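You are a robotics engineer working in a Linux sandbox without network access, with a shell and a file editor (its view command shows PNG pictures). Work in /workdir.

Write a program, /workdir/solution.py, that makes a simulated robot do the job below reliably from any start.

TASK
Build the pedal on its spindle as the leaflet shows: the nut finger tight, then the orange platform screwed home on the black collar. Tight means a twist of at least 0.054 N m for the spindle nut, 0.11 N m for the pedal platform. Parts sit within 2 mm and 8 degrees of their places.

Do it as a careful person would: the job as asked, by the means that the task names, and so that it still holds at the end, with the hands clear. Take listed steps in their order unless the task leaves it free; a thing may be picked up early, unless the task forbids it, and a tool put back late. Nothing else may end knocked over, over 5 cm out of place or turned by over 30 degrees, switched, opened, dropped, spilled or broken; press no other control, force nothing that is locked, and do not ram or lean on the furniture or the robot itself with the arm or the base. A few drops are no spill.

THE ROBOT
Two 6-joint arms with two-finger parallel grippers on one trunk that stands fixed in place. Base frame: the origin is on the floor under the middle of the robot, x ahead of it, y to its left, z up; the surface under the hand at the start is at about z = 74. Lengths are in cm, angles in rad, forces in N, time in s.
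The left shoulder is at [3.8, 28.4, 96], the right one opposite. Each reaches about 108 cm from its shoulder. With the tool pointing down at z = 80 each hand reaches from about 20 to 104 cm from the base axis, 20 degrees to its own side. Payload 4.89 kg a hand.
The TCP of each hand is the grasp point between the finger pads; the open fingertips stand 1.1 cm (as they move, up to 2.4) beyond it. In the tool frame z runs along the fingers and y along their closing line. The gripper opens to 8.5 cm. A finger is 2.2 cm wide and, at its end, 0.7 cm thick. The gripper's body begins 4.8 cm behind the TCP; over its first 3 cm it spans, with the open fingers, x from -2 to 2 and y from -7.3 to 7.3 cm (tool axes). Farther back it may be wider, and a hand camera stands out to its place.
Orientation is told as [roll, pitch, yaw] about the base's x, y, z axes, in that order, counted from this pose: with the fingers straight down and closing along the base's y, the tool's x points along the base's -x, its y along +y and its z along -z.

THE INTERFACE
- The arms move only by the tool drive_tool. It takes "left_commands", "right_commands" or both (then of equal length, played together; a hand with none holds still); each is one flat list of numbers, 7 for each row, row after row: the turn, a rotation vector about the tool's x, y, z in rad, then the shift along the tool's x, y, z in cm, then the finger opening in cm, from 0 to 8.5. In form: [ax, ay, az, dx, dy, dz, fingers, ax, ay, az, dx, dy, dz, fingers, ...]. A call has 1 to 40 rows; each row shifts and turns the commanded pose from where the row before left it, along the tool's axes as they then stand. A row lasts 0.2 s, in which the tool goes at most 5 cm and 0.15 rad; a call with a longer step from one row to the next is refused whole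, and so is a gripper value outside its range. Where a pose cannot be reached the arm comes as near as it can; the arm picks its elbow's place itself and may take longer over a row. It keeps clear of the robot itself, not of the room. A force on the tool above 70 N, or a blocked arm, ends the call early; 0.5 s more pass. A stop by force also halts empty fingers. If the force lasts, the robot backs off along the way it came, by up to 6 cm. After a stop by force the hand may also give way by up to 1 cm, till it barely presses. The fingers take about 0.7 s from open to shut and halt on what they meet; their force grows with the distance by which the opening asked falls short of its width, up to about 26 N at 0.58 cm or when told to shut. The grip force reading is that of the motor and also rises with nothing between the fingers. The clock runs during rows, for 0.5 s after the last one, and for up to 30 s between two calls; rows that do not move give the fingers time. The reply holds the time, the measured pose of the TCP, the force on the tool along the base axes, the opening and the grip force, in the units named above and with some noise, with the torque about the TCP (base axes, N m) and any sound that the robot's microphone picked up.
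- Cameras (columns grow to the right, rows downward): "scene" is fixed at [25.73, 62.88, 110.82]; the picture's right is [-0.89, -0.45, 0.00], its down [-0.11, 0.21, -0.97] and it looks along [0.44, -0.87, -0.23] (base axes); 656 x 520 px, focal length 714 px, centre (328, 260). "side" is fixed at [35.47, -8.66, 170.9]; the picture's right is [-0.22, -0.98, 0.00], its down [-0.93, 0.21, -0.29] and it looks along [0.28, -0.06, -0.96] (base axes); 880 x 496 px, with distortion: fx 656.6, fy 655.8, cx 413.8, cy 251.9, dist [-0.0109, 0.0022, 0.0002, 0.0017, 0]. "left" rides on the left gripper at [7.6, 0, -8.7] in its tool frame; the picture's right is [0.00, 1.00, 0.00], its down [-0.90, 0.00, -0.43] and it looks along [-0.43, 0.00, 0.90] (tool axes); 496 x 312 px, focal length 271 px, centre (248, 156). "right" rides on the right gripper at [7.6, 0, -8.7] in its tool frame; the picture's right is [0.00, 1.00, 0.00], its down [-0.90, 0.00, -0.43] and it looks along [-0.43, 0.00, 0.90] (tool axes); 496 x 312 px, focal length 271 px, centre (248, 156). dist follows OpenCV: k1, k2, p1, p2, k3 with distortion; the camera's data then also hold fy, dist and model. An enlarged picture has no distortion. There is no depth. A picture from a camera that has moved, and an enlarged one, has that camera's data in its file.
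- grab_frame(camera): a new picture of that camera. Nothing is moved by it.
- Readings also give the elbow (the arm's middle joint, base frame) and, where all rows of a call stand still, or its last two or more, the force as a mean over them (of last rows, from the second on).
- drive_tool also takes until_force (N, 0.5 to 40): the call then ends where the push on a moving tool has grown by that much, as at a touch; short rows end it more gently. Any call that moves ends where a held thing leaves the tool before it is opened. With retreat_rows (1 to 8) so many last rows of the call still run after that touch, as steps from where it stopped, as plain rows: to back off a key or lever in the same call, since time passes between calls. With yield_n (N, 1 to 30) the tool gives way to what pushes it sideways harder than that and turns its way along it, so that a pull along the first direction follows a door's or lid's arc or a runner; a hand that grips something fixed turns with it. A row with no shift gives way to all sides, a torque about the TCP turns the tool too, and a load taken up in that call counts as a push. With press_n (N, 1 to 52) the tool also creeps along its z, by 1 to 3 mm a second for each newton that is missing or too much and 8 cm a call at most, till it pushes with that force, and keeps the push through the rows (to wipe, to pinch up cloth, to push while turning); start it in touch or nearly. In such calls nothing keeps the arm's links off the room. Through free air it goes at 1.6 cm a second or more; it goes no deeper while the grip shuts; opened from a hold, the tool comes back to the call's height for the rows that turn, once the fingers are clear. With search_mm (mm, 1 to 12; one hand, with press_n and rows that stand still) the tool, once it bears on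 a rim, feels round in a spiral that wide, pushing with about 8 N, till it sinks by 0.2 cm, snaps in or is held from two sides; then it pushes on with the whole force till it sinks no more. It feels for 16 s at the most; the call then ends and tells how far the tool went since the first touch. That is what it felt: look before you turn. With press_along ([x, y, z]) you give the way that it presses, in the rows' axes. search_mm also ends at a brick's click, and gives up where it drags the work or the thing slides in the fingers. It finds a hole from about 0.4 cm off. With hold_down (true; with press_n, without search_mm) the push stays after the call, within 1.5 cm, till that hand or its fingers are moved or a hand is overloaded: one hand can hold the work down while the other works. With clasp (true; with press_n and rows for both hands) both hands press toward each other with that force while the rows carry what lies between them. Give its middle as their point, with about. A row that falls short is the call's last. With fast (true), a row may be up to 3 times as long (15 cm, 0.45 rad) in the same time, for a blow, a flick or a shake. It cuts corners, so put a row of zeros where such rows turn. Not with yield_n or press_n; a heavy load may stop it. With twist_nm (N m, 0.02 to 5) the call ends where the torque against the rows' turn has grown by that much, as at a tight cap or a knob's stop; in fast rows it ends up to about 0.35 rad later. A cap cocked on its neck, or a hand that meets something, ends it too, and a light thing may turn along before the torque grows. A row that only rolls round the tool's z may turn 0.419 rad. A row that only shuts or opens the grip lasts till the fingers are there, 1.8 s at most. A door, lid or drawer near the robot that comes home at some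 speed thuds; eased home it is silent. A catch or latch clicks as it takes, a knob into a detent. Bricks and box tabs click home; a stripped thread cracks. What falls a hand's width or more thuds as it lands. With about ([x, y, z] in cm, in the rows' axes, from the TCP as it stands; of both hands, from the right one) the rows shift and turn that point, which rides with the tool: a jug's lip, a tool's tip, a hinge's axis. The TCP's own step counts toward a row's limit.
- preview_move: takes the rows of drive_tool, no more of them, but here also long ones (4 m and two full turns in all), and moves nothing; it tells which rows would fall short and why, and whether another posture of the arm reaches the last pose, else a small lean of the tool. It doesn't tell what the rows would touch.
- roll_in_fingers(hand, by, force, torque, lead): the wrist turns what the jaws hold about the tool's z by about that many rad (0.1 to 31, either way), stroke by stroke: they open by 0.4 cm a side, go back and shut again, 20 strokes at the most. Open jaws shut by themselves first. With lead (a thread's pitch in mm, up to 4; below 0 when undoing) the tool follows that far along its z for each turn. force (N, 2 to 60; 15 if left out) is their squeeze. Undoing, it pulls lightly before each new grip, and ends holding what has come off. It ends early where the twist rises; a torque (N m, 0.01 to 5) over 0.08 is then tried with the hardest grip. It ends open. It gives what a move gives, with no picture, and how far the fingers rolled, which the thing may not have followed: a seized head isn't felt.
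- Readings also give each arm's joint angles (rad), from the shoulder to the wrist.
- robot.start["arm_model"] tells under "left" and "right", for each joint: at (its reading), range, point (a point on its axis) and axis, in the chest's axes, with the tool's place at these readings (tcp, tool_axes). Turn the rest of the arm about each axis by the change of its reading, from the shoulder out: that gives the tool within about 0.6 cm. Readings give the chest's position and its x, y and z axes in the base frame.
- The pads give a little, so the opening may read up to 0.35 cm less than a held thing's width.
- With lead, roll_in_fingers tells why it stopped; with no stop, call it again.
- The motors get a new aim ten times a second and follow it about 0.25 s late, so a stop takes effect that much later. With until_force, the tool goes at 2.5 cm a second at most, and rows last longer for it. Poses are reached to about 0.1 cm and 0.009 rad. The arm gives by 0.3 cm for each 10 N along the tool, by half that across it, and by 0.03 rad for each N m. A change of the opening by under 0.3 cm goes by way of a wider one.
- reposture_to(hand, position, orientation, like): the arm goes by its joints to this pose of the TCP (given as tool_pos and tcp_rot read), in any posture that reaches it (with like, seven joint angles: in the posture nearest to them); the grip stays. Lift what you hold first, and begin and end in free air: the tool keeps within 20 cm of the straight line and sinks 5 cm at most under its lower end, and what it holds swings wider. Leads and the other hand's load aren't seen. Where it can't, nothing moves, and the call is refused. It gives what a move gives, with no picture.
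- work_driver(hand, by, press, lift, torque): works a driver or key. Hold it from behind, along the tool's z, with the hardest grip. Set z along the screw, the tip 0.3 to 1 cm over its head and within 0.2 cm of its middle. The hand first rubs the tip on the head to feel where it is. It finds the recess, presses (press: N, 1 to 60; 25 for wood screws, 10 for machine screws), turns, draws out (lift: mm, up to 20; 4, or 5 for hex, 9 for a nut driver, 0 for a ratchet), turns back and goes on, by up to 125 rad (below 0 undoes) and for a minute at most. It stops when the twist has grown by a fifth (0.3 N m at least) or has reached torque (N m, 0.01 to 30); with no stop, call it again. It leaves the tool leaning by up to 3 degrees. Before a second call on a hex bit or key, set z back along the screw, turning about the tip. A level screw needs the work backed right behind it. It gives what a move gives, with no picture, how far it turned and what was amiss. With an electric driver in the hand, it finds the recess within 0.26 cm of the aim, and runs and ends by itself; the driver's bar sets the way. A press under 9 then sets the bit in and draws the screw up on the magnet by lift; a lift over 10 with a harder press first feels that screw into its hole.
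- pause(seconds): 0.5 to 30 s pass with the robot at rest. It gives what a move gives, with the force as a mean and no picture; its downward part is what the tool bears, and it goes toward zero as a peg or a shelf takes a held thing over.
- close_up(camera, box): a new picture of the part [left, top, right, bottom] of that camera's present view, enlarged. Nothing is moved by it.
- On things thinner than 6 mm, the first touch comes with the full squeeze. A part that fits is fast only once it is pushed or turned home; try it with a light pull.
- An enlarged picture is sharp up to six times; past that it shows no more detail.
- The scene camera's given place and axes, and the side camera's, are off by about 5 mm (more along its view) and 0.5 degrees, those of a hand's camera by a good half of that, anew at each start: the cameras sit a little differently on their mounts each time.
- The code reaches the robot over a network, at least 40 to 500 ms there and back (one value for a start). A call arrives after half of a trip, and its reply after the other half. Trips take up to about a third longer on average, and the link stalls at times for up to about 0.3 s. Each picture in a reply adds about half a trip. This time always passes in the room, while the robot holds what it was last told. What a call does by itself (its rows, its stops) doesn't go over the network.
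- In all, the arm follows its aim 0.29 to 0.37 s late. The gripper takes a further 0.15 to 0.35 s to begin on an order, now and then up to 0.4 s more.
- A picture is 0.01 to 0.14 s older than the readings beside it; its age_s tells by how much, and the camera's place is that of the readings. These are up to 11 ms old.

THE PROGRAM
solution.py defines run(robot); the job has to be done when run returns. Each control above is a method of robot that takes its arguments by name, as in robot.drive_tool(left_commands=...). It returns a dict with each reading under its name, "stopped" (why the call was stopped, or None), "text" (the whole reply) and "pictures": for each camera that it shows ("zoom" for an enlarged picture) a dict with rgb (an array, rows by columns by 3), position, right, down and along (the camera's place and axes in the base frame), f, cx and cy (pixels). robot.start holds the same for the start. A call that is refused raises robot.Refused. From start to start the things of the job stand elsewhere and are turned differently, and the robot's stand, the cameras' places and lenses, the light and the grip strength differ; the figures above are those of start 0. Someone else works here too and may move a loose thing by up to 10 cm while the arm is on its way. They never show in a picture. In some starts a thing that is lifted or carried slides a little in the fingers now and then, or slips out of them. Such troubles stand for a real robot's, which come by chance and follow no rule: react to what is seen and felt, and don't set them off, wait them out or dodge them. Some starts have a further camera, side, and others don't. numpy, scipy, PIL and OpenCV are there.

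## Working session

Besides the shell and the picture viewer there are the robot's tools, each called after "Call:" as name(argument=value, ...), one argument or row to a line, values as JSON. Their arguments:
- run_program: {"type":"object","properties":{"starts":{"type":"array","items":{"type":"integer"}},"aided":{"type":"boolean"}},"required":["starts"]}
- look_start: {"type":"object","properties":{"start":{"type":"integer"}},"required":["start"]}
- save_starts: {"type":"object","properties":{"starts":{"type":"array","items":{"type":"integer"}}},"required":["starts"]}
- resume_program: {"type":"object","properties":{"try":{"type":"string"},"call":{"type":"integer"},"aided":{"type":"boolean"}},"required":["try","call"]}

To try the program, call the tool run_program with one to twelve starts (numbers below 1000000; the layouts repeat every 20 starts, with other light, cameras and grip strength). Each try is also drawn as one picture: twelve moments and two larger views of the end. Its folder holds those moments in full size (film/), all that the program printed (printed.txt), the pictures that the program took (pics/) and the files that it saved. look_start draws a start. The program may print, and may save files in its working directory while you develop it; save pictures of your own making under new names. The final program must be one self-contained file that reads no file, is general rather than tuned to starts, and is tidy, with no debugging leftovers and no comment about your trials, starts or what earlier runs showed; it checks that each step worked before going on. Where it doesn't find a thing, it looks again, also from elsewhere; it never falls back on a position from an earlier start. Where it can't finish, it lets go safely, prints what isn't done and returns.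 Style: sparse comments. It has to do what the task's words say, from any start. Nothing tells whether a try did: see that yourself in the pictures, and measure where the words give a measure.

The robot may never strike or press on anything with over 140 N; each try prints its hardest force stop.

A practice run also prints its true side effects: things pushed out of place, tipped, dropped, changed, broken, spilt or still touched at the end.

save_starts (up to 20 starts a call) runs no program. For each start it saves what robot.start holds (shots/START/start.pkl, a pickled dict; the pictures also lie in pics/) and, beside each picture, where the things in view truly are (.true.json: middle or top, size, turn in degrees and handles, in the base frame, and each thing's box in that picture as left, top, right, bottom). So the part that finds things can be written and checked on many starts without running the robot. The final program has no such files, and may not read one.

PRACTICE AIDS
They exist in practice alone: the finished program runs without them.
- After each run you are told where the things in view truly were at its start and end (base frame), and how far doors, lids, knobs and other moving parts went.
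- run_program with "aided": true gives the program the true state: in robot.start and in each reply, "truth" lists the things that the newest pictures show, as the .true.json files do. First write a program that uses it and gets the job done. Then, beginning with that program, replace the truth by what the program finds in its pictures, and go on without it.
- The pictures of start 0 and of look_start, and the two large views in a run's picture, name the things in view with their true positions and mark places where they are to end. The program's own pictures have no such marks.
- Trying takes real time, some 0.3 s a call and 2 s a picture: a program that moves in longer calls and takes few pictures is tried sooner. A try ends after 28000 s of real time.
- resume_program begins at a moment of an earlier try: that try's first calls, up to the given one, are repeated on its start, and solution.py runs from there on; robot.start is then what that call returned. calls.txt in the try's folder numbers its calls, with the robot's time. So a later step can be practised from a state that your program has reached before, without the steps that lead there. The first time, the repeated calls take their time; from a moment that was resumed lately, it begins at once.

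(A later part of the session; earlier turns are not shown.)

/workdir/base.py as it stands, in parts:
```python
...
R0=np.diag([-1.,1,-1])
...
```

View /workdir/view/a.png

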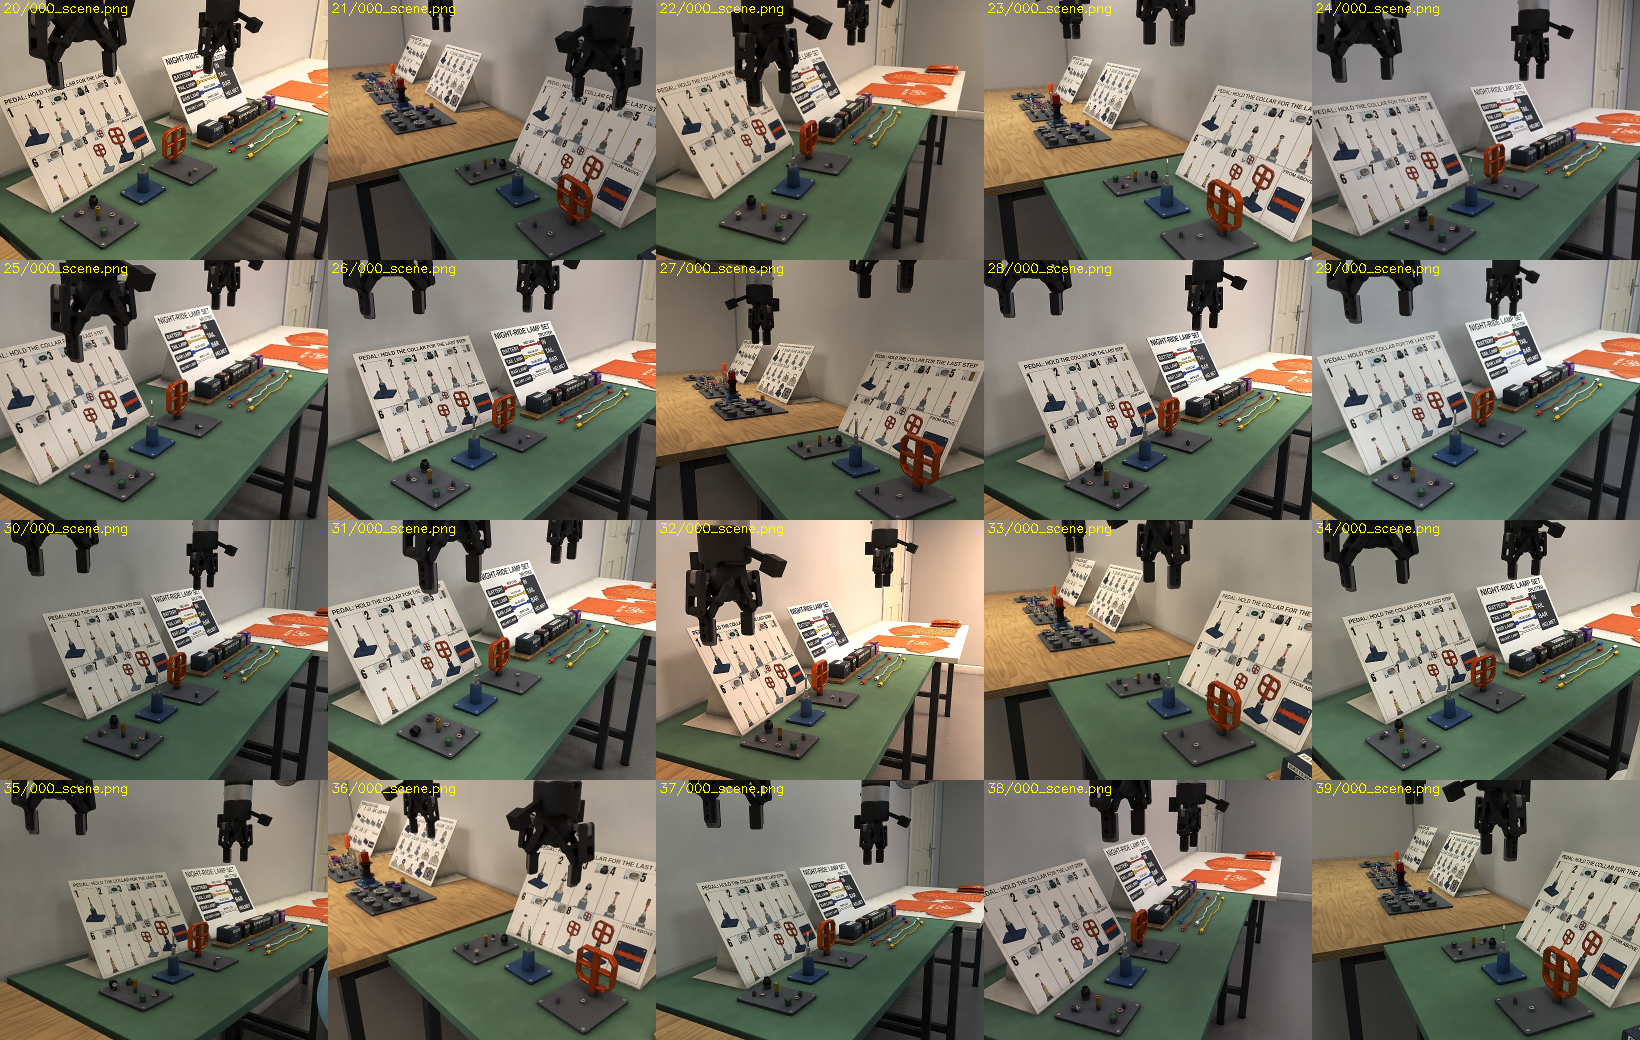

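```bash
cd /workdir; cat > /tmp/c.py <<'E'
import sys; sys.path.insert(0,'/workdir')
from base import *
for s in range(40):
    st=pickle.load(open(f'shots/{s}/start.pkl','rb')); o=f'{s:2d} '
    for h in('left','right'):
        p=st['pictures'][h]; P=np.array(st[h+'_tool_pos']); R=Rot.from_euler('xyz',st[h+'_tcp_rot']).as_matrix()@R0
        o+=f"{p['rgb'].shape} f{p['f']:.1f} c{p['cx']},{p['cy']} {'dist' in p} m{np.round((p['position']-P)@R,2)} a{np.round(p['along']@R,3)} | "
    print(o)
print(st['pictures']['left'].keys(), st.keys())
print(st['arm_model'])
E
python3 /tmp/c.py
```

```text
 0 (312, 496, 3) f271.0 c248.0,156.0 False m[ 7.73 -0.07 -8.62] a[-0.432  0.001  0.902] | (312, 496, 3) f271.0 c248.0,156.0 False m[ 7.63  0.12 -8.76] a[-0.432  0.001  0.902] | 
 1 (312, 496, 3) f271.0 c248.0,156.0 False m[ 7.72 -0.02 -8.65] a[-0.43   0.001  0.903] | (312, 496, 3) f271.0 c248.0,156.0 False m[ 7.58  0.09 -8.75] a[-0.43   0.002  0.903] | 
 2 (312, 496, 3) f271.0 c248.0,156.0 False m[ 7.65 -0.1  -8.63] a[-0.431 -0.002  0.902] | (312, 496, 3) f271.0 c248.0,156.0 False m[ 7.7   0.08 -8.74] a[-0.431 -0.001  0.902] | 
 3 (312, 496, 3) f271.0 c248.0,156.0 False m[ 7.71  0.07 -8.6 ] a[-0.43  -0.001  0.903] | (312, 496, 3) f271.0 c248.0,156.0 False m[ 7.54 -0.01 -8.74] a[-0.431 -0.001  0.902] | 
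 4 (312, 496, 3) f271.0 c248.0,156.0 False m[ 7.73  0.06 -8.62] a[-0.431  0.001  0.902] | (312, 496, 3) f271.0 c248.0,156.0 False m[ 7.56 -0.02 -8.72] a[-0.43   0.001  0.903] | 
 5 (312, 496, 3) f271.0 c248.0,156.0 False m[ 7.59  0.06 -8.62] a[-0.432 -0.001  0.902] | (312, 496, 3) f271.0 c248.0,156.0 False m[ 7.66 -0.1  -8.71] a[-0.432 -0.     0.902] | 
 6 (312, 496, 3) f271.0 c248.0,156.0 False m[ 7.67  0.09 -8.64] a[-0.43   0.001  0.903] | (312, 496, 3) f271.0 c248.0,156.0 False m[ 7.59 -0.05 -8.74] a[-0.429 -0.     0.904] | 
 7 (312, 496, 3) f271.0 c248.0,156.0 False m[ 7.55  0.05 -8.6 ] a[-0.43  -0.001  0.903] | (312, 496, 3) f271.0 c248.0,156.0 False m[ 7.63 -0.09 -8.74] a[-0.43   0.     0.903] | 
 8 (312, 496, 3) f271.0 c248.0,156.0 False m[ 7.63 -0.14 -8.61] a[-0.43  -0.     0.903] | (312, 496, 3) f271.0 c248.0,156.0 False m[ 7.66  0.11 -8.73] a[-0.43  -0.     0.903] | 
 9 (312, 496, 3) f271.0 c248.0,156.0 False m[ 7.54 -0.01 -8.65] a[-0.432  0.001  0.902] | (312, 496, 3) f271.0 c248.0,156.0 False m[ 7.64 -0.07 -8.73] a[-0.432  0.001  0.902] | 
10 (312, 496, 3) f271.0 c248.0,156.0 False m[ 7.69  0.08 -8.63] a[-0.43  -0.002  0.903] | (312, 496, 3) f271.0 c248.0,156.0 False m[ 7.54 -0.02 -8.72] a[-0.43  -0.001  0.903] | 
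11 (312, 496, 3) f271.0 c248.0,156.0 False m[ 7.69 -0.06 -8.62] a[-0.43  -0.002  0.903] | (312, 496, 3) f271.0 c248.0,156.0 False m[ 7.61  0.05 -8.71] a[-0.43  -0.002  0.903] | 
12 (312, 496, 3) f271.0 c248.0,156.0 False m[ 7.54 -0.03 -8.62] a[-0.43   0.001  0.903] | (312, 496, 3) f271.0 c248.0,156.0 False m[ 7.71 -0.01 -8.76] a[-0.43   0.001  0.903] | 
13 (312, 496, 3) f271.0 c248.0,156.0 False m[ 7.66  0.1  -8.65] a[-0.43   0.002  0.903] | (312, 496, 3) f271.0 c248.0,156.0 False m[ 7.59 -0.07 -8.73] a[-0.43   0.002  0.903] | 
14 (312, 496, 3) f271.0 c248.0,156.0 False m[ 7.53 -0.07 -8.63] a[-0.43  -0.001  0.903] | (312, 496, 3) f271.0 c248.0,156.0 False m[ 7.7   0.01 -8.75] a[-0.43  -0.001  0.903] | 
15 (312, 496, 3) f271.0 c248.0,156.0 False m[ 7.61  0.05 -8.61] a[-0.429 -0.     0.903] | (312, 496, 3) f271.0 c248.0,156.0 False m[ 7.66 -0.08 -8.73] a[-0.429 -0.     0.903] | 
16 (312, 496, 3) f271.0 c248.0,156.0 False m[ 7.7   0.02 -8.63] a[-0.43  -0.001  0.903] | (312, 496, 3) f271.0 c248.0,156.0 False m[ 7.59  0.03 -8.74] a[-0.429 -0.001  0.903] | 
17 (312, 496, 3) f271.0 c248.0,156.0 False m[ 7.66  0.12 -8.61] a[-0.43   0.     0.903] | (312, 496, 3) f271.0 c248.0,156.0 False m[ 7.56 -0.07 -8.75] a[-0.43   0.001  0.903] | 
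18 (312, 496, 3) f271.0 c248.0,156.0 False m[ 7.75 -0.03 -8.64] a[-0.43   0.     0.903] | (312, 496, 3) f271.0 c248.0,156.0 False m[ 7.58  0.09 -8.73] a[-0.43   0.     0.903] | 
19 (312, 496, 3) f271.0 c248.0,156.0 False m[ 7.65  0.08 -8.63] a[-0.431 -0.001  0.902] | (312, 496, 3) f271.0 c248.0,156.0 False m[ 7.59 -0.03 -8.73] a[-0.432 -0.     0.902] | 
20 (312, 496, 3) f271.0 c248.0,156.0 False m[ 7.71  0.1  -8.62] a[-0.43  -0.     0.903] | (312, 496, 3) f271.0 c248.0,156.0 False m[ 7.55 -0.04 -8.75] a[-0.43  -0.     0.903] | 
21 (312, 496, 3) f271.0 c248.0,156.0 False m[ 7.69 -0.11 -8.62] a[-0.43   0.001  0.903] | (312, 496, 3) f271.0 c248.0,156.0 False m[ 7.63  0.08 -8.76] a[-0.43   0.001  0.903] | 
22 (312, 496, 3) f271.0 c248.0,156.0 False m[ 7.64 -0.07 -8.64] a[-0.431  0.001  0.902] | (312, 496, 3) f271.0 c248.0,156.0 False m[ 7.67  0.06 -8.74] a[-0.43   0.002  0.903] | 
23 (312, 496, 3) f271.0 c248.0,156.0 False m[ 7.57  0.07 -8.63] a[-0.43   0.     0.903] | (312, 496, 3) f271.0 c248.0,156.0 False m[ 7.65 -0.11 -8.76] a[-0.43   0.001  0.903] | 
24 (312, 496, 3) f271.0 c248.0,156.0 False m[ 7.63 -0.12 -8.6 ] a[-0.43   0.001  0.903] | (312, 496, 3) f271.0 c248.0,156.0 False m[ 7.68  0.06 -8.76] a[-0.43   0.002  0.903] | 
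25 (312, 496, 3) f271.0 c248.0,156.0 False m[ 7.69  0.04 -8.63] a[-0.431 -0.     0.902] | (312, 496, 3) f271.0 c248.0,156.0 False m[ 7.57  0.02 -8.7 ] a[-0.431 -0.001  0.902] | 
26 (312, 496, 3) f271.0 c248.0,156.0 False m[ 7.6  0.1 -8.6] a[-0.429 -0.002  0.903] | (312, 496, 3) f271.0 c248.0,156.0 False m[ 7.6  -0.08 -8.71] a[-0.429 -0.002  0.903] | 
27 (312, 496, 3) f271.0 c248.0,156.0 False m[ 7.69 -0.09 -8.61] a[-0.431 -0.001  0.902] | (312, 496, 3) f271.0 c248.0,156.0 False m[ 7.67  0.08 -8.73] a[-0.432 -0.     0.902] | 
28 (312, 496, 3) f271.0 c248.0,156.0 False m[ 7.59  0.08 -8.64] a[-0.431 -0.001  0.902] | (312, 496, 3) f271.0 c248.0,156.0 False m[ 7.62 -0.08 -8.7 ] a[-0.431 -0.     0.902] | 
29 (312, 496, 3) f271.0 c248.0,156.0 False m[ 7.67 -0.07 -8.6 ] a[-0.43   0.002  0.903] | (312, 496, 3) f271.0 c248.0,156.0 False m[ 7.64  0.06 -8.72] a[-0.43   0.001  0.903] | 
30 (312, 496, 3) f271.0 c248.0,156.0 False m[ 7.55 -0.04 -8.63] a[-0.431 -0.     0.902] | (312, 496, 3) f271.0 c248.0,156.0 False m[ 7.69 -0.02 -8.66] a[-0.431 -0.     0.902] | 
31 (312, 496, 3) f271.0 c248.0,156.0 False m[ 7.57  0.1  -8.62] a[-0.43  -0.001  0.903] | (312, 496, 3) f271.0 c248.0,156.0 False m[ 7.57 -0.12 -8.74] a[-0.429 -0.     0.903] | 
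32 (312, 496, 3) f271.0 c248.0,156.0 False m[ 7.72  0.09 -8.62] a[-0.431  0.     0.902] | (312, 496, 3) f271.0 c248.0,156.0 False m[ 7.48  0.   -8.76] a[-0.431  0.     0.902] | 
33 (312, 496, 3) f271.0 c248.0,156.0 False m[ 7.71 -0.02 -8.64] a[-0.43   0.001  0.903] | (312, 496, 3) f271.0 c248.0,156.0 False m[ 7.59  0.08 -8.72] a[-0.43   0.002  0.903] | 
34 (312, 496, 3) f271.0 c248.0,156.0 False m[ 7.6  -0.09 -8.66] a[-0.43   0.     0.903] | (312, 496, 3) f271.0 c248.0,156.0 False m[ 7.69  0.05 -8.72] a[-0.43   0.001  0.903] | 
35 (312, 496, 3) f271.0 c248.0,156.0 False m[ 7.72  0.1  -8.64] a[-0.431  0.     0.902] | (312, 496, 3) f271.0 c248.0,156.0 False m[ 7.52 -0.03 -8.75] a[-0.431  0.     0.902] | 
36 (312, 496, 3) f271.0 c248.0,156.0 False m[ 7.55  0.03 -8.63] a[-0.431  0.     0.902] | (312, 496, 3) f271.0 c248.0,156.0 False m[ 7.65 -0.06 -8.73] a[-0.431  0.     0.902] | 
37 (312, 496, 3) f271.0 c248.0,156.0 False m[ 7.59 -0.1  -8.61] a[-0.431 -0.     0.902] | (312, 496, 3) f271.0 c248.0,156.0 False m[ 7.72  0.07 -8.72] a[-0.431  0.     0.902] | 
38 (312, 496, 3) f271.0 c248.0,156.0 False m[ 7.61 -0.04 -8.63] a[-0.431 -0.001  0.902] | (312, 496, 3) f271.0 c248.0,156.0 False m[ 7.66  0.07 -8.73] a[-0.431 -0.001  0.902] | 
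39 (312, 496, 3) f271.0 c248.0,156.0 False m[ 7.63  0.1  -8.6 ] a[-0.43   0.     0.903] | (312, 496, 3) f271.0 c248.0,156.0 False m[ 7.59 -0.11 -8.76] a[-0.431  0.     0.903] | 
dict_keys(['position', 'right', 'down', 'along', 'f', 'cx', 'cy', 'age_s', 'rgb']) dict_keys(['stopped', 'text', 'clock', 'left_tool_pos', 'left_tcp_rot', 'left_contact_force', 'left_wrist_torque', 'left_finger_gap', 'left_grip_force', 'left_joint angles', 'left_elbow', 'right_tool_pos', 'right_tcp_rot', 'right_contact_force', 'right_wrist_torque', 'right_finger_gap', 'right_grip_force', 'right_joint angles', 'right_elbow', 'chest position', 'chest axes', 'pictures', 'arm_model'])
{'left': {'at': [0.06336, -0.10542, 0.0, 1.64253, 1.53711, 1.5708, 0.06318], 'range': [[-2.96706, 2.96706], [-1.65806, 1.95477], [0.0, 0.0], [0.03491, 2.86234], [-1.15192, 4.76475], [-2.96706, 2.96706], [-3.05433, 3.05433]], 'point': [[6.0, 42.0, 0.0], [5.13, 28.23, 0.0], [5.13, 28.23, 0.0], [1.49, 41.58, 42.26], [40.59, 39.11, 43.59], [39.79, 26.43, 43.59], [49.77, 25.8, 33.59]], 'axis': [[0.0, 0.0, -1.0], [0.0633, 0.998, 0.0], [0.0, 0.0, 0.0], [0.0633, 0.998, 0.0], [-0.0633, -0.998, 0.0], [0.998, -0.0633, 0.0], [0.0, 0.0001, 1.0]], 'slides': [False, False, False, False, False, False, False], 'tcp': [49.77, 25.8, 19.38], 'tool_axes': [[-1.0, 0.0001, 0.0], [0.0001, 1.0, -0.0001], [0.0, -0.0001, -1.0]]}, 'right': {'at': [0.34313, 0.19897, 0.0, 1.55631, 1.75545, 1.57097, 0.34296], 'range': [[-2.96706, 2.96706], [-1.65806, 1.95477], [0.0, 0.0], [0.03491, 2.86234], [-1.15192, 4.76475], [-2.96706, 2.96706], [-3.05433, 3.05433]], 'point': [[6.0, -42.0, 0.0], [1.36, -29.0, 0.0], [1.36, -29.0, 0.0], [13.68, -38.51, 41.66], [49.96, -25.55, 34.47], [45.69, -13.59, 34.47], [55.11, -10.23, 24.47]], 'axis': [[0.0, 0.0, 1.0], [-0.3365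, 0.9417, 0.0], [0.0, 0.0, 0.0], [-0.3365, 0.9417, 0.0], [0.3365, -0.9417, 0.0], [-0.9417, -0.3365, -0.0002], [0.0003, 0.0, -1.0]], 'slides': [False, False, False, False, False, False, False], 'tcp': [55.11, -10.23, 10.27], 'tool_axes': [[-1.0, -0.0002, -0.0003], [-0.0002, 1.0, 0.0], [0.0003, 0.0, -1.0]]}}
```

```bash
mkdir -p /workdir/src; cd /workdir; cat > src/10_base.py <<'E'
"""Builds the pedal on its spindle. Lengths are in cm, angles in rad, forces in N."""
import itertools

import cv2
import numpy as np
from scipy.optimize import least_squares
from scipy.spatial.transform import Rotation

UP = np.array([0., 0., 1.])
DOWN = np.diag([-1., 1., -1.])
CAMERA_AT = np.array([7.63, 0., -8.68])
CAMERA_AXES = np.array([[0, 1, 0], [-.9026, 0, -.4304], [-.4304, 0, .9026]]).T
FOCAL, WIDTH, HEIGHT = 271., 496, 312
OPEN = 8.5


class GiveUp(Exception):
    """The job cannot be carried on."""


def rot(vector):
    return Rotation.from_rotvec(vector).as_matrix()


def pointing(yaw=0., pitch=0.):
    """Tool axes with the fingers down; a positive pitch raises the camera's side."""
    return rot([0, 0, yaw]) @ rot([0, pitch, 0]) @ DOWN


def unit(vector):
    vector = np.asarray(vector, float)
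    return vector / np.linalg.norm(vector, axis=-1, keepdims=True)


def heading(yaw):
    return np.array([np.cos(yaw), np.sin(yaw), 0.])


def at_height(point, z):
    return np.array([point[0], point[1], z], float)


def wrap(angle, period=2 * np.pi):
    return (angle + period / 2) % period - period / 2


def tip_reach(gap):
    """How far the fingertips stand beyond the TCP at this opening."""
    return float(np.interp(gap, [1.5, 2.5, 4, 6, 8.5], [2.41, 2.39, 2.24, 1.89, 1.07]))


class Arm:
    """One arm; keeps track of the commanded pose from which the rows count."""

    def __init__(self, robot, side, readings):
        self.robot, self.side, self.readings = robot, side, readings
        self.sign = 1 if side == 'left' else -1
        self.opening = min(OPEN, self.read('finger_gap'))
        self.aim, self.aim_axes = self.pose()
        self.mount = np.zeros(7)
        self.bench = None

    def read(self, name):
        return self.readings[f'{self.side}_{name}']

    def pose(self):
        axes = Rotation.from_euler('xyz', self.read('tcp_rot')).as_matrix() @ DOWN
        return np.array(self.read('tool_pos'), float), axes

    def note(self, reply):
        self.readings.update(reply)
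        return reply['stopped']

    def drive(self, rows, **options):
        for first in range(0, len(rows), 40):
            flat = [float(x) for row in rows[first:first + 40] for x in row]
            stop = self.note(self.robot.drive_tool(**{f'{self.side}_commands': flat}, **options))
            if stop:
                return stop
        return None

    def rows_to(self, start, start_axes, goal, axes, step):
        turn = Rotation.from_matrix(start_axes.T @ axes).as_rotvec()
        shift = goal - start
        n = max(1, int(np.ceil(max(np.linalg.norm(shift) / step, np.linalg.norm(turn) / .14))))
        return [[*(turn / n), *(shift / n @ start_axes @ rot(turn * i / n)), self.opening] for i in range(n)]

    def follow(self, path, settle=True, **options):
        """Drives through (position, axes, step) waypoints; returns why it stopped, if it did."""
        rows, here, axes = [], self.aim, self.aim_axes
        for goal, goal_axes, step in path:
            goal = np.asarray(goal, float)
            goal_axes = axes if goal_axes is None else goal_axes
            rows += self.rows_to(here, axes, goal, goal_axes, step)
            start, here, axes = here, goal, goal_axes
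        stop = self.drive(rows + [[0] * 6 + [self.opening]] * settle, **options)
        self.aim, self.aim_axes = here, axes
        actual = self.pose()[0]
        if stop and "row's line" in stop and len(path) == 1:
            way = unit(here - start)
            self.aim = start + way * ((actual - start) @ way)
        elif stop or 'press_n' in options or 'yield_n' in options:
            self.aim, self.aim_axes = self.pose()
        return stop

    def move(self, goal, axes=None, step=4., **options):
        return self.follow([(goal, axes, step)], **options)

    def fingers(self, opening):
        self.opening = opening
        self.drive([[0] * 6 + [opening]])
        return self.read('finger_gap')

    def look(self, at=None, zoom=1.):
        if zoom == 1:
            return View(self, self.robot.grab_frame(camera=self.side)['pictures'][self.side])
        half = np.array([WIDTH, HEIGHT]) / zoom / 2
        middle = np.clip(View(self).project(at), half, [WIDTH, HEIGHT] - half)
        box = [int(round(x)) for x in (*(middle - half), *(middle + half))]
        return View(self, self.robot.close_up(camera=self.side, box=box)['pictures']['zoom'])


class View:
    """A hand camera's picture with the pose that the hand had."""

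    def __init__(self, arm, picture=None):
        picture = picture or dict(rgb=np.zeros((HEIGHT, WIDTH, 3)), f=FOCAL, cx=WIDTH / 2, cy=HEIGHT / 2)
        self.rgb = picture['rgb'].astype(np.float32)
        self.nominal_f, self.centre = picture['f'], np.array([picture['cx'], picture['cy']]) - .5
        self.tcp, self.tool = arm.pose()
        self.gap = arm.read('finger_gap')
        self.set_mount(arm.mount)

    def set_mount(self, mount):
        self.origin = self.tcp + self.tool @ (CAMERA_AT + mount[3:6])
        self.axes = self.tool @ CAMERA_AXES @ rot(mount[:3])
        self.f = self.nominal_f * (1 + mount[6])

    def project(self, points):
        q = (np.asarray(points, float) - self.origin) @ self.axes
        return q[..., :2] / np.maximum(q[..., 2:], .1) * self.f + self.centre

    def on_level(self, pixels, z):
        pixels = (np.asarray(pixels, float) - self.centre) / self.f
        rays = np.concatenate([pixels, np.ones_like(pixels[..., :1])], -1) @ self.axes.T
        return self.origin + rays * (z - self.origin[2]) / rays[..., 2:]

    def inside(self, pixels, margin=1):
        height, width = self.rgb.shape[:2]
        return np.all((pixels >= margin) & (pixels <= [width - 1 - margin, height - 1 - margin]), -1)

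    def sample(self, pixels, image=None):
        image = self.rgb if image is None else image
        grid = np.asarray(pixels, np.float32).reshape(-1, pixels.shape[-2], 2)
        values = cv2.remap(image, grid, None, cv2.INTER_LINEAR, borderMode=cv2.BORDER_REPLICATE)
        return values.reshape(pixels.shape[:-1] + image.shape[2:])


E
cat > src/20_plates.py <<'E'
SCREW_Z, SCREW_R = 74.85, .375
PLATES = {'stand': (6.4, 8.4), 'small parts': (14.4, 9.4), 'large parts': (14.4, 11.4)}
CORNERS = np.array([[-1, -1], [1, -1], [1, 1], [-1, 1]]) / 2


def level_grid(x_range, y_range, z, cell):
    x, y = np.meshgrid(np.arange(*x_range, cell), np.arange(*y_range, cell), indexing='ij')
    return np.stack([x, y, np.full_like(x, z)], -1)


def ring_kernel(inner, outer, cell):
    n = int(outer / cell + 1)
    r = np.hypot(*np.mgrid[-n:n + 1, -n:n + 1]) * cell
    kernel = np.clip((outer - r) / cell + .5, 0, 1) * np.clip((r - inner) / cell + .5, 0, 1)
    return (kernel / kernel.sum()).astype(np.float32)


def peaks(score, floor, spacing, most):
    top = (score >= cv2.dilate(score, np.ones((spacing, spacing), np.uint8))) & (score > floor)
    found = np.argwhere(top)
    return found[np.argsort(-score[top])[:most]]


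def find_screws(view):
    """Places of bright, screw-sized dots on an even, darker ground."""
    cell = .12
    grid = level_grid((30, 105), (-65, 65), SCREW_Z, cell)
    pixels = view.project(grid)
    level = view.sample(pixels, np.log(view.rgb.min(2) + 12))
    ring = ring_kernel(.62, .8, cell)
    ground = cv2.filter2D(level, -1, ring)
    spread = np.sqrt(np.maximum(cv2.filter2D(level ** 2, -1, ring) - ground ** 2, 0))
    score = cv2.filter2D(level, -1, ring_kernel(-1, .36, cell)) - ground - 1.5 * spread
    score[~view.inside(pixels, 4)] = 0
    return grid[tuple(peaks(score, .1, 7, 120).T)]


def centre_screw(view, guess):
    """The pixel at the middle of the screw head near this place, or None if its rim is not whole."""
    angles = np.linspace(0, 2 * np.pi, 32, endpoint=False)
    spokes = np.stack([np.cos(angles), np.sin(angles), 0 * angles], -1)
    radii = np.linspace(.2, .66, 24)
    grey, middle = view.rgb.min(2), np.array(guess, float)
    for _ in range(4):
        pixels = view.project(middle + spokes[:, None] * radii[:, None])
        if not view.inside(pixels).all():
            return None
        fall = np.maximum(-np.diff(view.sample(pixels, grey), axis=1), 0) ** 3 + 1e-6
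        rim = fall @ (radii[1:] + radii[:-1]) / 2 / fall.sum(1)
        shift = 2 * rim @ spokes / len(rim)
        middle += shift
    if np.std(rim - spokes @ shift) > .04 or abs(rim.mean() - SCREW_R) > .1:
        return None
    return view.project(middle)


class Plate:
    """A plate that is screwed to the table at its four corners."""

    def __init__(self, name, middle, yaw):
        self.name, self.middle, self.yaw = name, np.array(middle, float), yaw
        self.pitch = np.array(PLATES[name])

    def place(self, xy):
        xy = np.asarray(xy, float)
        return self.middle + xy[..., :1] * heading(self.yaw) + xy[..., 1:] * heading(self.yaw + np.pi / 2)

    def screws(self):
        return self.place(CORNERS * self.pitch)

    def looks_right(self, view):
        along = np.linspace(.15, .85, 8)[:, None, None]
        pixels = view.project(self.screws() * along + np.roll(self.screws(), 1, 0) * (1 - along))
        seen = view.inside(pixels)
        if seen.mean() < .5:
            return False
        red, green, blue = np.log(view.sample(pixels)[seen] + 5).T
        if self.name == 'stand':
            return np.mean((blue - red > .3) & (blue > green)) > .55
        return np.mean((abs(blue - red) < .45) & (abs(2 * green - blue - red) < .25) & (green < 5)) > .55


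def find_plates(view):
    """Every plate of which this view shows at least three screws, as (screws seen, plate)."""
    dots = find_screws(view)
    apart = np.linalg.norm(dots[:, None] - dots, axis=-1)
    found = []
    for name, (a, b) in PLATES.items():
        for corner, first in np.argwhere(abs(apart - a) < .35):
            fits = (abs(apart[corner] - b) < .35) & (abs(apart[first] - np.hypot(a, b)) < .4)
            for second in np.flatnonzero(fits):
                side = dots[first] - dots[corner]
                plate = Plate(name, (dots[first] + dots[second]) / 2, wrap(np.arctan2(side[1], side[0]), np.pi))
                count = np.sum(np.linalg.norm(plate.screws()[:, None] - dots, axis=-1).min(1) < .45)
                if plate.looks_right(view):
                    found.append((count, plate))
    return found


E
cat > tools/build.sh <<'E'
#!/bin/sh
cd /workdir; cat src/*.py > prog.py
E
chmod +x tools/build.sh; tools/build.sh
cat > /tmp/t.py <<'E'
import sys,pickle,time; sys.path.insert(0,'/workdir')
from prog import *
for s in range(40):
    st=pickle.load(open(f'shots/{s}/start.pkl','rb')); o=f'{s:2d} '
    for h in('left','right'):
        a=Arm(None,h,dict(st)); v=View(a,st['pictures'][h]); t=time.time()
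        d=find_screws(v); F=find_plates(v); seen=set()
        o+=f'| {h[0]} {len(d)} '
        for c,p in F:
            k=(p.name[:5],*np.round(p.middle[:2]).astype(int).tolist())
            if k not in seen: seen.add(k); o+=f'{p.name[:5]}{c}({p.middle[0]:.1f},{p.middle[1]:.1f},{p.yaw:.2f}) '
    print(o,round(time.time()-t,2))
E
python3 /tmp/t.py
```

```text
 0 | l 29 stand3(68.7,-12.1,0.00) small3(67.8,4.0,0.00) | r 30 stand4(69.1,-11.7,0.00) small3(67.9,4.1,0.00) large3(68.9,-28.9,0.01)  0.17
 1 | l 26 stand4(64.1,-2.2,0.00) small4(63.0,13.8,0.01) | r 40 stand4(64.0,-2.2,0.00) large3(64.0,-19.2,-0.01)  0.17
 2 | l 38 stand3(64.6,-11.8,0.00) small4(63.7,4.1,0.00) small3(61.5,57.7,0.43) large3(62.2,56.9,0.43) | r 37 stand4(64.2,-12.0,0.00) large3(64.1,-28.9,-0.01)  0.17
 3 | l 23 stand4(64.4,-1.5,0.00) small4(63.5,14.4,0.00) | r 42 stand4(64.1,-2.1,0.00) small4(63.1,13.8,0.00) large3(64.0,-18.9,0.01)  0.16
 4 | l 27 stand3(64.0,-2.4,0.00) small4(63.1,13.7,-0.01) | r 38 stand3(63.9,-2.0,0.00) small4(62.9,14.0,0.00) large3(63.9,-19.0,0.00)  0.15
 5 | l 18 stand3(64.6,3.0,-0.02) small4(63.6,19.1,-0.01) | r 32 stand4(64.4,3.3,0.00) small4(63.5,19.6,0.00) large3(64.3,-13.9,0.01)  0.16
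 6 | l 10 small4(63.1,13.6,-0.01) | r 42 stand4(64.4,-2.4,0.02) small4(63.3,13.5,0.01)  0.16
 7 | l 28 stand3(64.1,-7.5,-0.02) small4(63.2,8.7,-0.01) | r 29 stand4(63.9,-7.2,0.00) large3(63.8,-24.1,0.00)  0.17
 8 | l 17 stand3(64.8,2.3,-0.02) small3(63.8,18.6,-0.01) | r 49 stand4(64.4,3.2,0.00) stand4(64.5,3.2,0.00) small4(63.5,19.4,0.00) small4(63.4,19.4,0.00) large3(64.4,-13.9,0.01)  0.16
 9 | l 26 stand4(64.7,-11.8,0.00) small4(63.6,4.1,0.00) | r 32 stand4(64.1,-12.4,0.00) small4(63.0,3.6,0.00) large3(64.0,-29.3,-0.01)  0.17
10 | l 16 stand4(64.1,-2.0,0.00) small4(63.2,14.1,0.00) | r 40 stand3(64.0,-1.8,0.00) small4(62.9,14.3,0.01) large3(64.1,-18.7,0.01)  0.16
11 | l 21 stand3(68.8,-7.1,-0.02) small4(67.9,8.9,0.00) | r 35 stand3(68.9,-7.1,0.00) small3(67.8,8.7,0.00) large3(68.9,-23.9,0.01)  0.16
12 | l 25 stand4(74.0,3.2,0.00) small4(73.0,19.2,-0.01) large4(73.8,-13.9,0.00) | r 24 stand3(73.9,3.3,0.00) small3(72.8,19.4,0.00) large3(73.8,-13.7,0.00)  0.17
13 | l 17 stand4(64.1,-2.2,-0.02) small4(63.2,14.0,0.00) | r 51 stand4(64.6,-1.9,0.02) small4(63.5,14.0,0.01) large3(64.7,-18.9,0.01)  0.16
14 | l 21 stand3(64.1,-2.0,0.00) small4(63.1,14.1,0.00) | r 36 stand3(64.3,-1.9,0.00) small3(63.2,14.2,0.00) large3(64.3,-19.2,0.00)  0.16
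15 | l 20 stand4(63.6,-1.6,0.02) small4(62.6,14.3,0.00) | r 37 stand4(64.5,-1.7,0.00) small4(63.6,14.5,0.00) small4(63.7,14.4,-0.01) large3(64.4,-19.0,-0.02)  0.16
16 | l 14 | r 41 stand4(64.3,-2.1,0.00) small4(63.2,14.0,0.01) large3(64.3,-19.3,0.00)  0.16
17 | l 8 small3(68.1,24.1,0.01) | r 39 stand4(68.9,8.3,0.00) small3(68.0,24.4,0.01) large3(68.9,-8.6,0.01)  0.16
18 | l 25 stand3(64.6,-2.2,0.00) small4(63.4,13.8,0.01) | r 39 stand4(64.3,-2.2,0.00) small4(63.2,13.7,0.00) large3(64.3,-19.0,0.02)  0.16
19 | l 22 stand4(63.8,3.6,0.00) small4(63.0,19.4,0.00) small3(63.9,-12.1,-0.01) | r 42 stand4(64.3,3.2,0.00) small4(63.4,19.2,0.00) large3(64.3,-13.9,0.00)  0.16
20 | l 23 stand3(69.1,-11.7,0.00) small4(68.1,4.3,0.01) | r 41 stand4(69.1,-11.8,0.00) small4(68.2,4.3,0.00) large3(69.0,-28.9,0.00)  0.16
21 | l 18 stand4(64.6,-1.6,0.00) small4(63.7,14.1,-0.01) | r 31 stand4(64.0,-1.9,0.00) large3(64.0,-19.0,0.00)  0.16
22 | l 13 stand3(64.4,-11.7,0.00) small4(63.4,4.2,0.00) | r 37 stand3(64.4,-12.0,0.00) large3(64.4,-28.9,0.00)  0.16
23 | l 30 stand3(64.3,-2.3,-0.02) small4(63.3,13.7,0.00) | r 36 stand4(64.4,-1.9,0.00) small4(63.5,14.0,0.01)  0.16
24 | l 22 stand4(64.1,-2.0,0.02) small4(63.1,14.0,0.00) | r 44 stand4(64.1,-2.2,0.00) small4(63.2,13.8,-0.01) large3(64.1,-19.2,-0.01)  0.16
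25 | l 21 stand3(63.8,3.2,0.00) small4(62.9,19.1,0.00) | r 34 stand3(63.8,3.0,0.00) large3(63.7,-14.1,0.00)  0.16
26 | l 29 stand3(64.1,-1.6,0.00) small4(63.2,14.3,0.00) | r 51 stand4(64.0,-2.2,0.00) small4(63.1,13.8,0.00) large3(64.1,-19.1,0.00)  0.16
27 | l 21 stand3(63.8,-7.4,0.00) small3(62.9,8.6,0.00) | r 34 stand4(64.7,-7.5,0.00) stand4(64.7,-7.5,0.00) small4(63.8,8.4,0.00) large3(64.5,-24.4,-0.01)  0.16
28 | l 18 stand4(64.6,2.8,0.00) small4(63.5,19.0,0.01) | r 52 stand4(64.6,3.2,0.00) small4(63.7,19.2,-0.01) large3(64.6,-13.8,0.00)  0.16
29 | l 28 stand3(63.8,-12.5,0.00) small4(62.8,3.7,-0.01) | r 36 stand4(63.8,-11.5,0.00) large3(63.8,-28.5,0.00)  0.15
30 | l 21 stand4(63.8,-2.6,0.00) small4(62.8,13.5,0.00) | r 27 stand4(64.3,-2.2,0.00)  0.15
31 | l 33 stand3(69.3,-6.9,0.00) small4(68.2,9.1,0.01) | r 41 stand4(69.4,-6.9,0.00) small4(68.4,9.2,-0.01) large3(69.2,-24.0,0.00)  0.16
32 | l 9 small3(73.0,19.0,0.00) | r 46 stand3(74.3,2.8,0.00) small3(73.3,18.8,0.00) large3(74.3,-14.2,-0.01)  0.16
33 | l 26 stand3(64.0,-1.3,0.00) small4(62.9,14.4,0.00) | r 37 stand4(64.4,-2.1,0.00) small4(63.4,14.0,0.00) large3(64.3,-19.0,0.01)  0.15
34 | l 35 stand3(63.9,-2.2,0.00) small4(63.0,13.7,0.00) | r 38 stand4(64.0,-2.2,0.00) small4(63.1,13.8,0.01) large3(64.0,-19.2,0.01)  0.16
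35 | l 16 stand3(63.9,-2.3,0.02) small4(62.8,13.7,0.01) | r 32 stand4(64.4,-1.9,0.00) small4(63.3,14.4,-0.01) large3(64.3,-19.0,0.00)  0.16
36 | l 16 stand3(64.4,-2.1,0.00) small3(63.5,14.0,0.00) | r 35 stand4(64.3,-2.1,0.00) small4(63.2,13.9,0.01) large3(64.3,-19.2,0.01)  0.16
37 | l 13 stand3(69.5,8.6,0.00) small3(68.5,24.4,0.00) | r 38 stand4(69.6,8.1,0.00) small4(68.6,24.2,0.00) large3(69.5,-8.9,0.00)  0.16
38 | l 31 stand4(63.7,-2.1,-0.02) small4(62.7,14.0,0.00) | r 32 stand4(64.8,-2.1,0.00) small4(63.8,14.1,0.02) large3(64.6,-19.3,0.01)  0.16
39 | l 27 stand3(63.9,2.7,0.00) small4(63.0,18.8,0.00) | r 40 stand4(64.6,3.0,0.00) small4(63.5,19.1,0.01) large3(64.6,-14.2,0.00)  0.16
```

```bash
cd /workdir; python3 -c "
import numpy as np; print(np.load('view/cal0.npy').round(4))"
cat > src/30_survey.py <<'E'
def viewpoint(point, axes, distance):
    """Where the TCP has to be for the camera to look straight at this point."""
    return np.asarray(point, float) - axes @ (CAMERA_AXES[:, 2] * distance + CAMERA_AT)


def best_plate(sightings, name, near=None):
    """The plate of this name that was seen most often and most fully."""
    named = [(n, p) for n, p in sightings if p.name == name]
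    if near is not None:
        named = [(n, p) for n, p in named if np.linalg.norm(p.middle - near) < 30]

    def votes(plate):
        return sum(n - 2.5 for n, p in named if np.linalg.norm(p.middle - plate.middle) < 1.2)
    return max((p for _, p in named), key=votes, default=None)


def calibrate(arm, views, plates):
    """Fits the camera's mount and the plates' places to the screws in these views."""
    def unpack(x):
        for view in views:
            view.set_mount(x[:7])
        for i, plate in enumerate(plates):
            plate.middle, plate.yaw = np.array([x[8 + 3 * i], x[9 + 3 * i], x[7]]), x[10 + 3 * i]
        return np.concatenate([plate.screws() for plate in plates])

    def misfit(x):
        screws = unpack(x)
        errors = [(view.project(screws[k]) - pixel) * FOCAL / view.f for view, k, pixel in marks]
        return np.r_[np.ravel(errors), .1 * (x - first) / slack]

    first = np.r_[np.zeros(7), SCREW_Z, np.ravel([[*p.middle[:2], p.yaw] for p in plates])]
    slack = np.r_[[.02] * 3, [.5] * 3, .01, .3, [2., 2., .1] * len(plates)]
    x, dots = first, [find_screws(view) for view in views]
    for reach in (1., .3):
        screws, marks = unpack(x), []
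        for view, seen in zip(views, dots):
            for k, screw in enumerate(screws):
                if reach > .5 and len(seen):
                    screw = min(seen, key=lambda dot: np.linalg.norm(dot - screws[k]))
                pixel = centre_screw(view, screw) if np.linalg.norm(screw - screws[k]) < reach else None
                if pixel is not None:
                    marks.append((view, k, pixel))
        if len(marks) < 15:
            return False
        fit = least_squares(misfit, x, loss='cauchy', f_scale=.3, x_scale=slack) if reach < .5 else \
            least_squares(misfit, x, loss='soft_l1', f_scale=.3, x_scale=slack)
        x = fit.x
    unpack(x)
    arm.mount = x[:7]
    error = np.median(abs(fit.fun[:2 * len(marks)]))
    print('cal', arm.side, len(marks), round(error, 3), x.round(4).tolist())
    return error < .35 and sum(k < 4 for _, k, _ in marks) >= 8


E
tools/build.sh
cat > devlog.py <<'E'
import pickle,numpy as np
class Spy:
    """Passes calls on and logs pictures with the last readings."""
    def __init__(s,robot):
        s._r=robot; s.start=robot.start; s.Refused=robot.Refused; s.log=[]; s.last={k:v for k,v in robot.start.items() if k not in('pictures','arm_model','truth','text')}
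        s.truth=robot.start.get('truth'); s.tag=''; s.n=0
    def __getattr__(s,name):
        f=getattr(s._r,name)
        def call(**k):
            r=f(**k); s.n+=1
            s.last.update({a:b for a,b in r.items() if a not in('pictures','arm_model','truth','text')})
            if r.get('truth') is not None: s.truth=r['truth']
            for c,p in (r.get('pictures') or {}).items():
                s.log.append(dict(p,cam=k.get('camera'),read=dict(s.last),truth=r.get('truth'),tag=s.tag,n=s.n))
            return r
        return call
    def save(s,**extra):
        pickle.dump(dict(log=s.log,**extra),open('log.pkl','wb'))
E
cat > solution.py <<'E'
import sys; sys.path.insert(0,'/workdir')
from prog import *
from devlog import Spy
import time
def run(robot):
    robot=Spy(robot); rd={k:v for k,v in robot.start.items()}
    L,Rr=Arm(robot,'left',rd),Arm(robot,'right',rd)
    print('wall',time.time())
    sight=[]
    for a in(L,Rr): sight+=find_plates(View(a,robot.start['pictures'][a.side]))
    stand=best_plate(sight,'stand'); S=stand.middle
    out={}
    def park(a):
        p=a.aim; a.follow([(at_height(p,max(p[2],100)),None,4),([S[0]-18,S[1]+a.sign*32,104],pointing(),4)])
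    park(Rr)
    for a,tray in((L,'small parts'),(Rr,'large parts')):
        views=[]; sg=list(sight); robot.tag='cal'
        mid=S+[0,a.sign*7,0]
        for yaw,pitch,d in[(0,-.35,32),(-1.1,0,29),(0,0,29),(0,.45,31),(1.1,0,29),(.5,-.35,32)]:
            R=pointing(yaw,pitch); st=a.move(viewpoint(mid,R,d),R); v=a.look(); views.append(v); sg+=find_plates(v)
            print(a.side,yaw,pitch,a.aim.round(1),(a.pose()[0]-a.aim).round(2),st,rd['clock'])
        pl=[best_plate(sg,n,S) for n in('stand',tray)]
        print(calibrate(a,views,pl)); out[a.side]=(a.mount,[(p.name,p.middle,p.yaw) for p in pl])
        a.move(viewpoint(pl[1].middle,pointing(),30),pointing()); robot.tag='tray'; a.look(pl[1].middle,2)
        things=[t for t in robot.truth if any(w in t['name'] for w in(['seal','collar','bearing'] if a is L else ['nut','platform']))]
        for t in things:
            c=np.array(t['centre']); print(t); robot.tag=t['name']
            big='platform' in t['name']
            for yaw in(-.9,0,.9):
                R=pointing(yaw); a.move(viewpoint(c,R,24 if big else 24-(c[2]-75)*1.1+1),R); a.look(c,2 if big else 6)
        park(a)
    print('wall',time.time(),rd['clock'])
    robot.save(cal=out)
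E
```

```text
[ 3.000e-04  1.000e-03 -3.100e-03 -7.030e-02  3.642e-01  2.387e-01
  1.800e-03]
```

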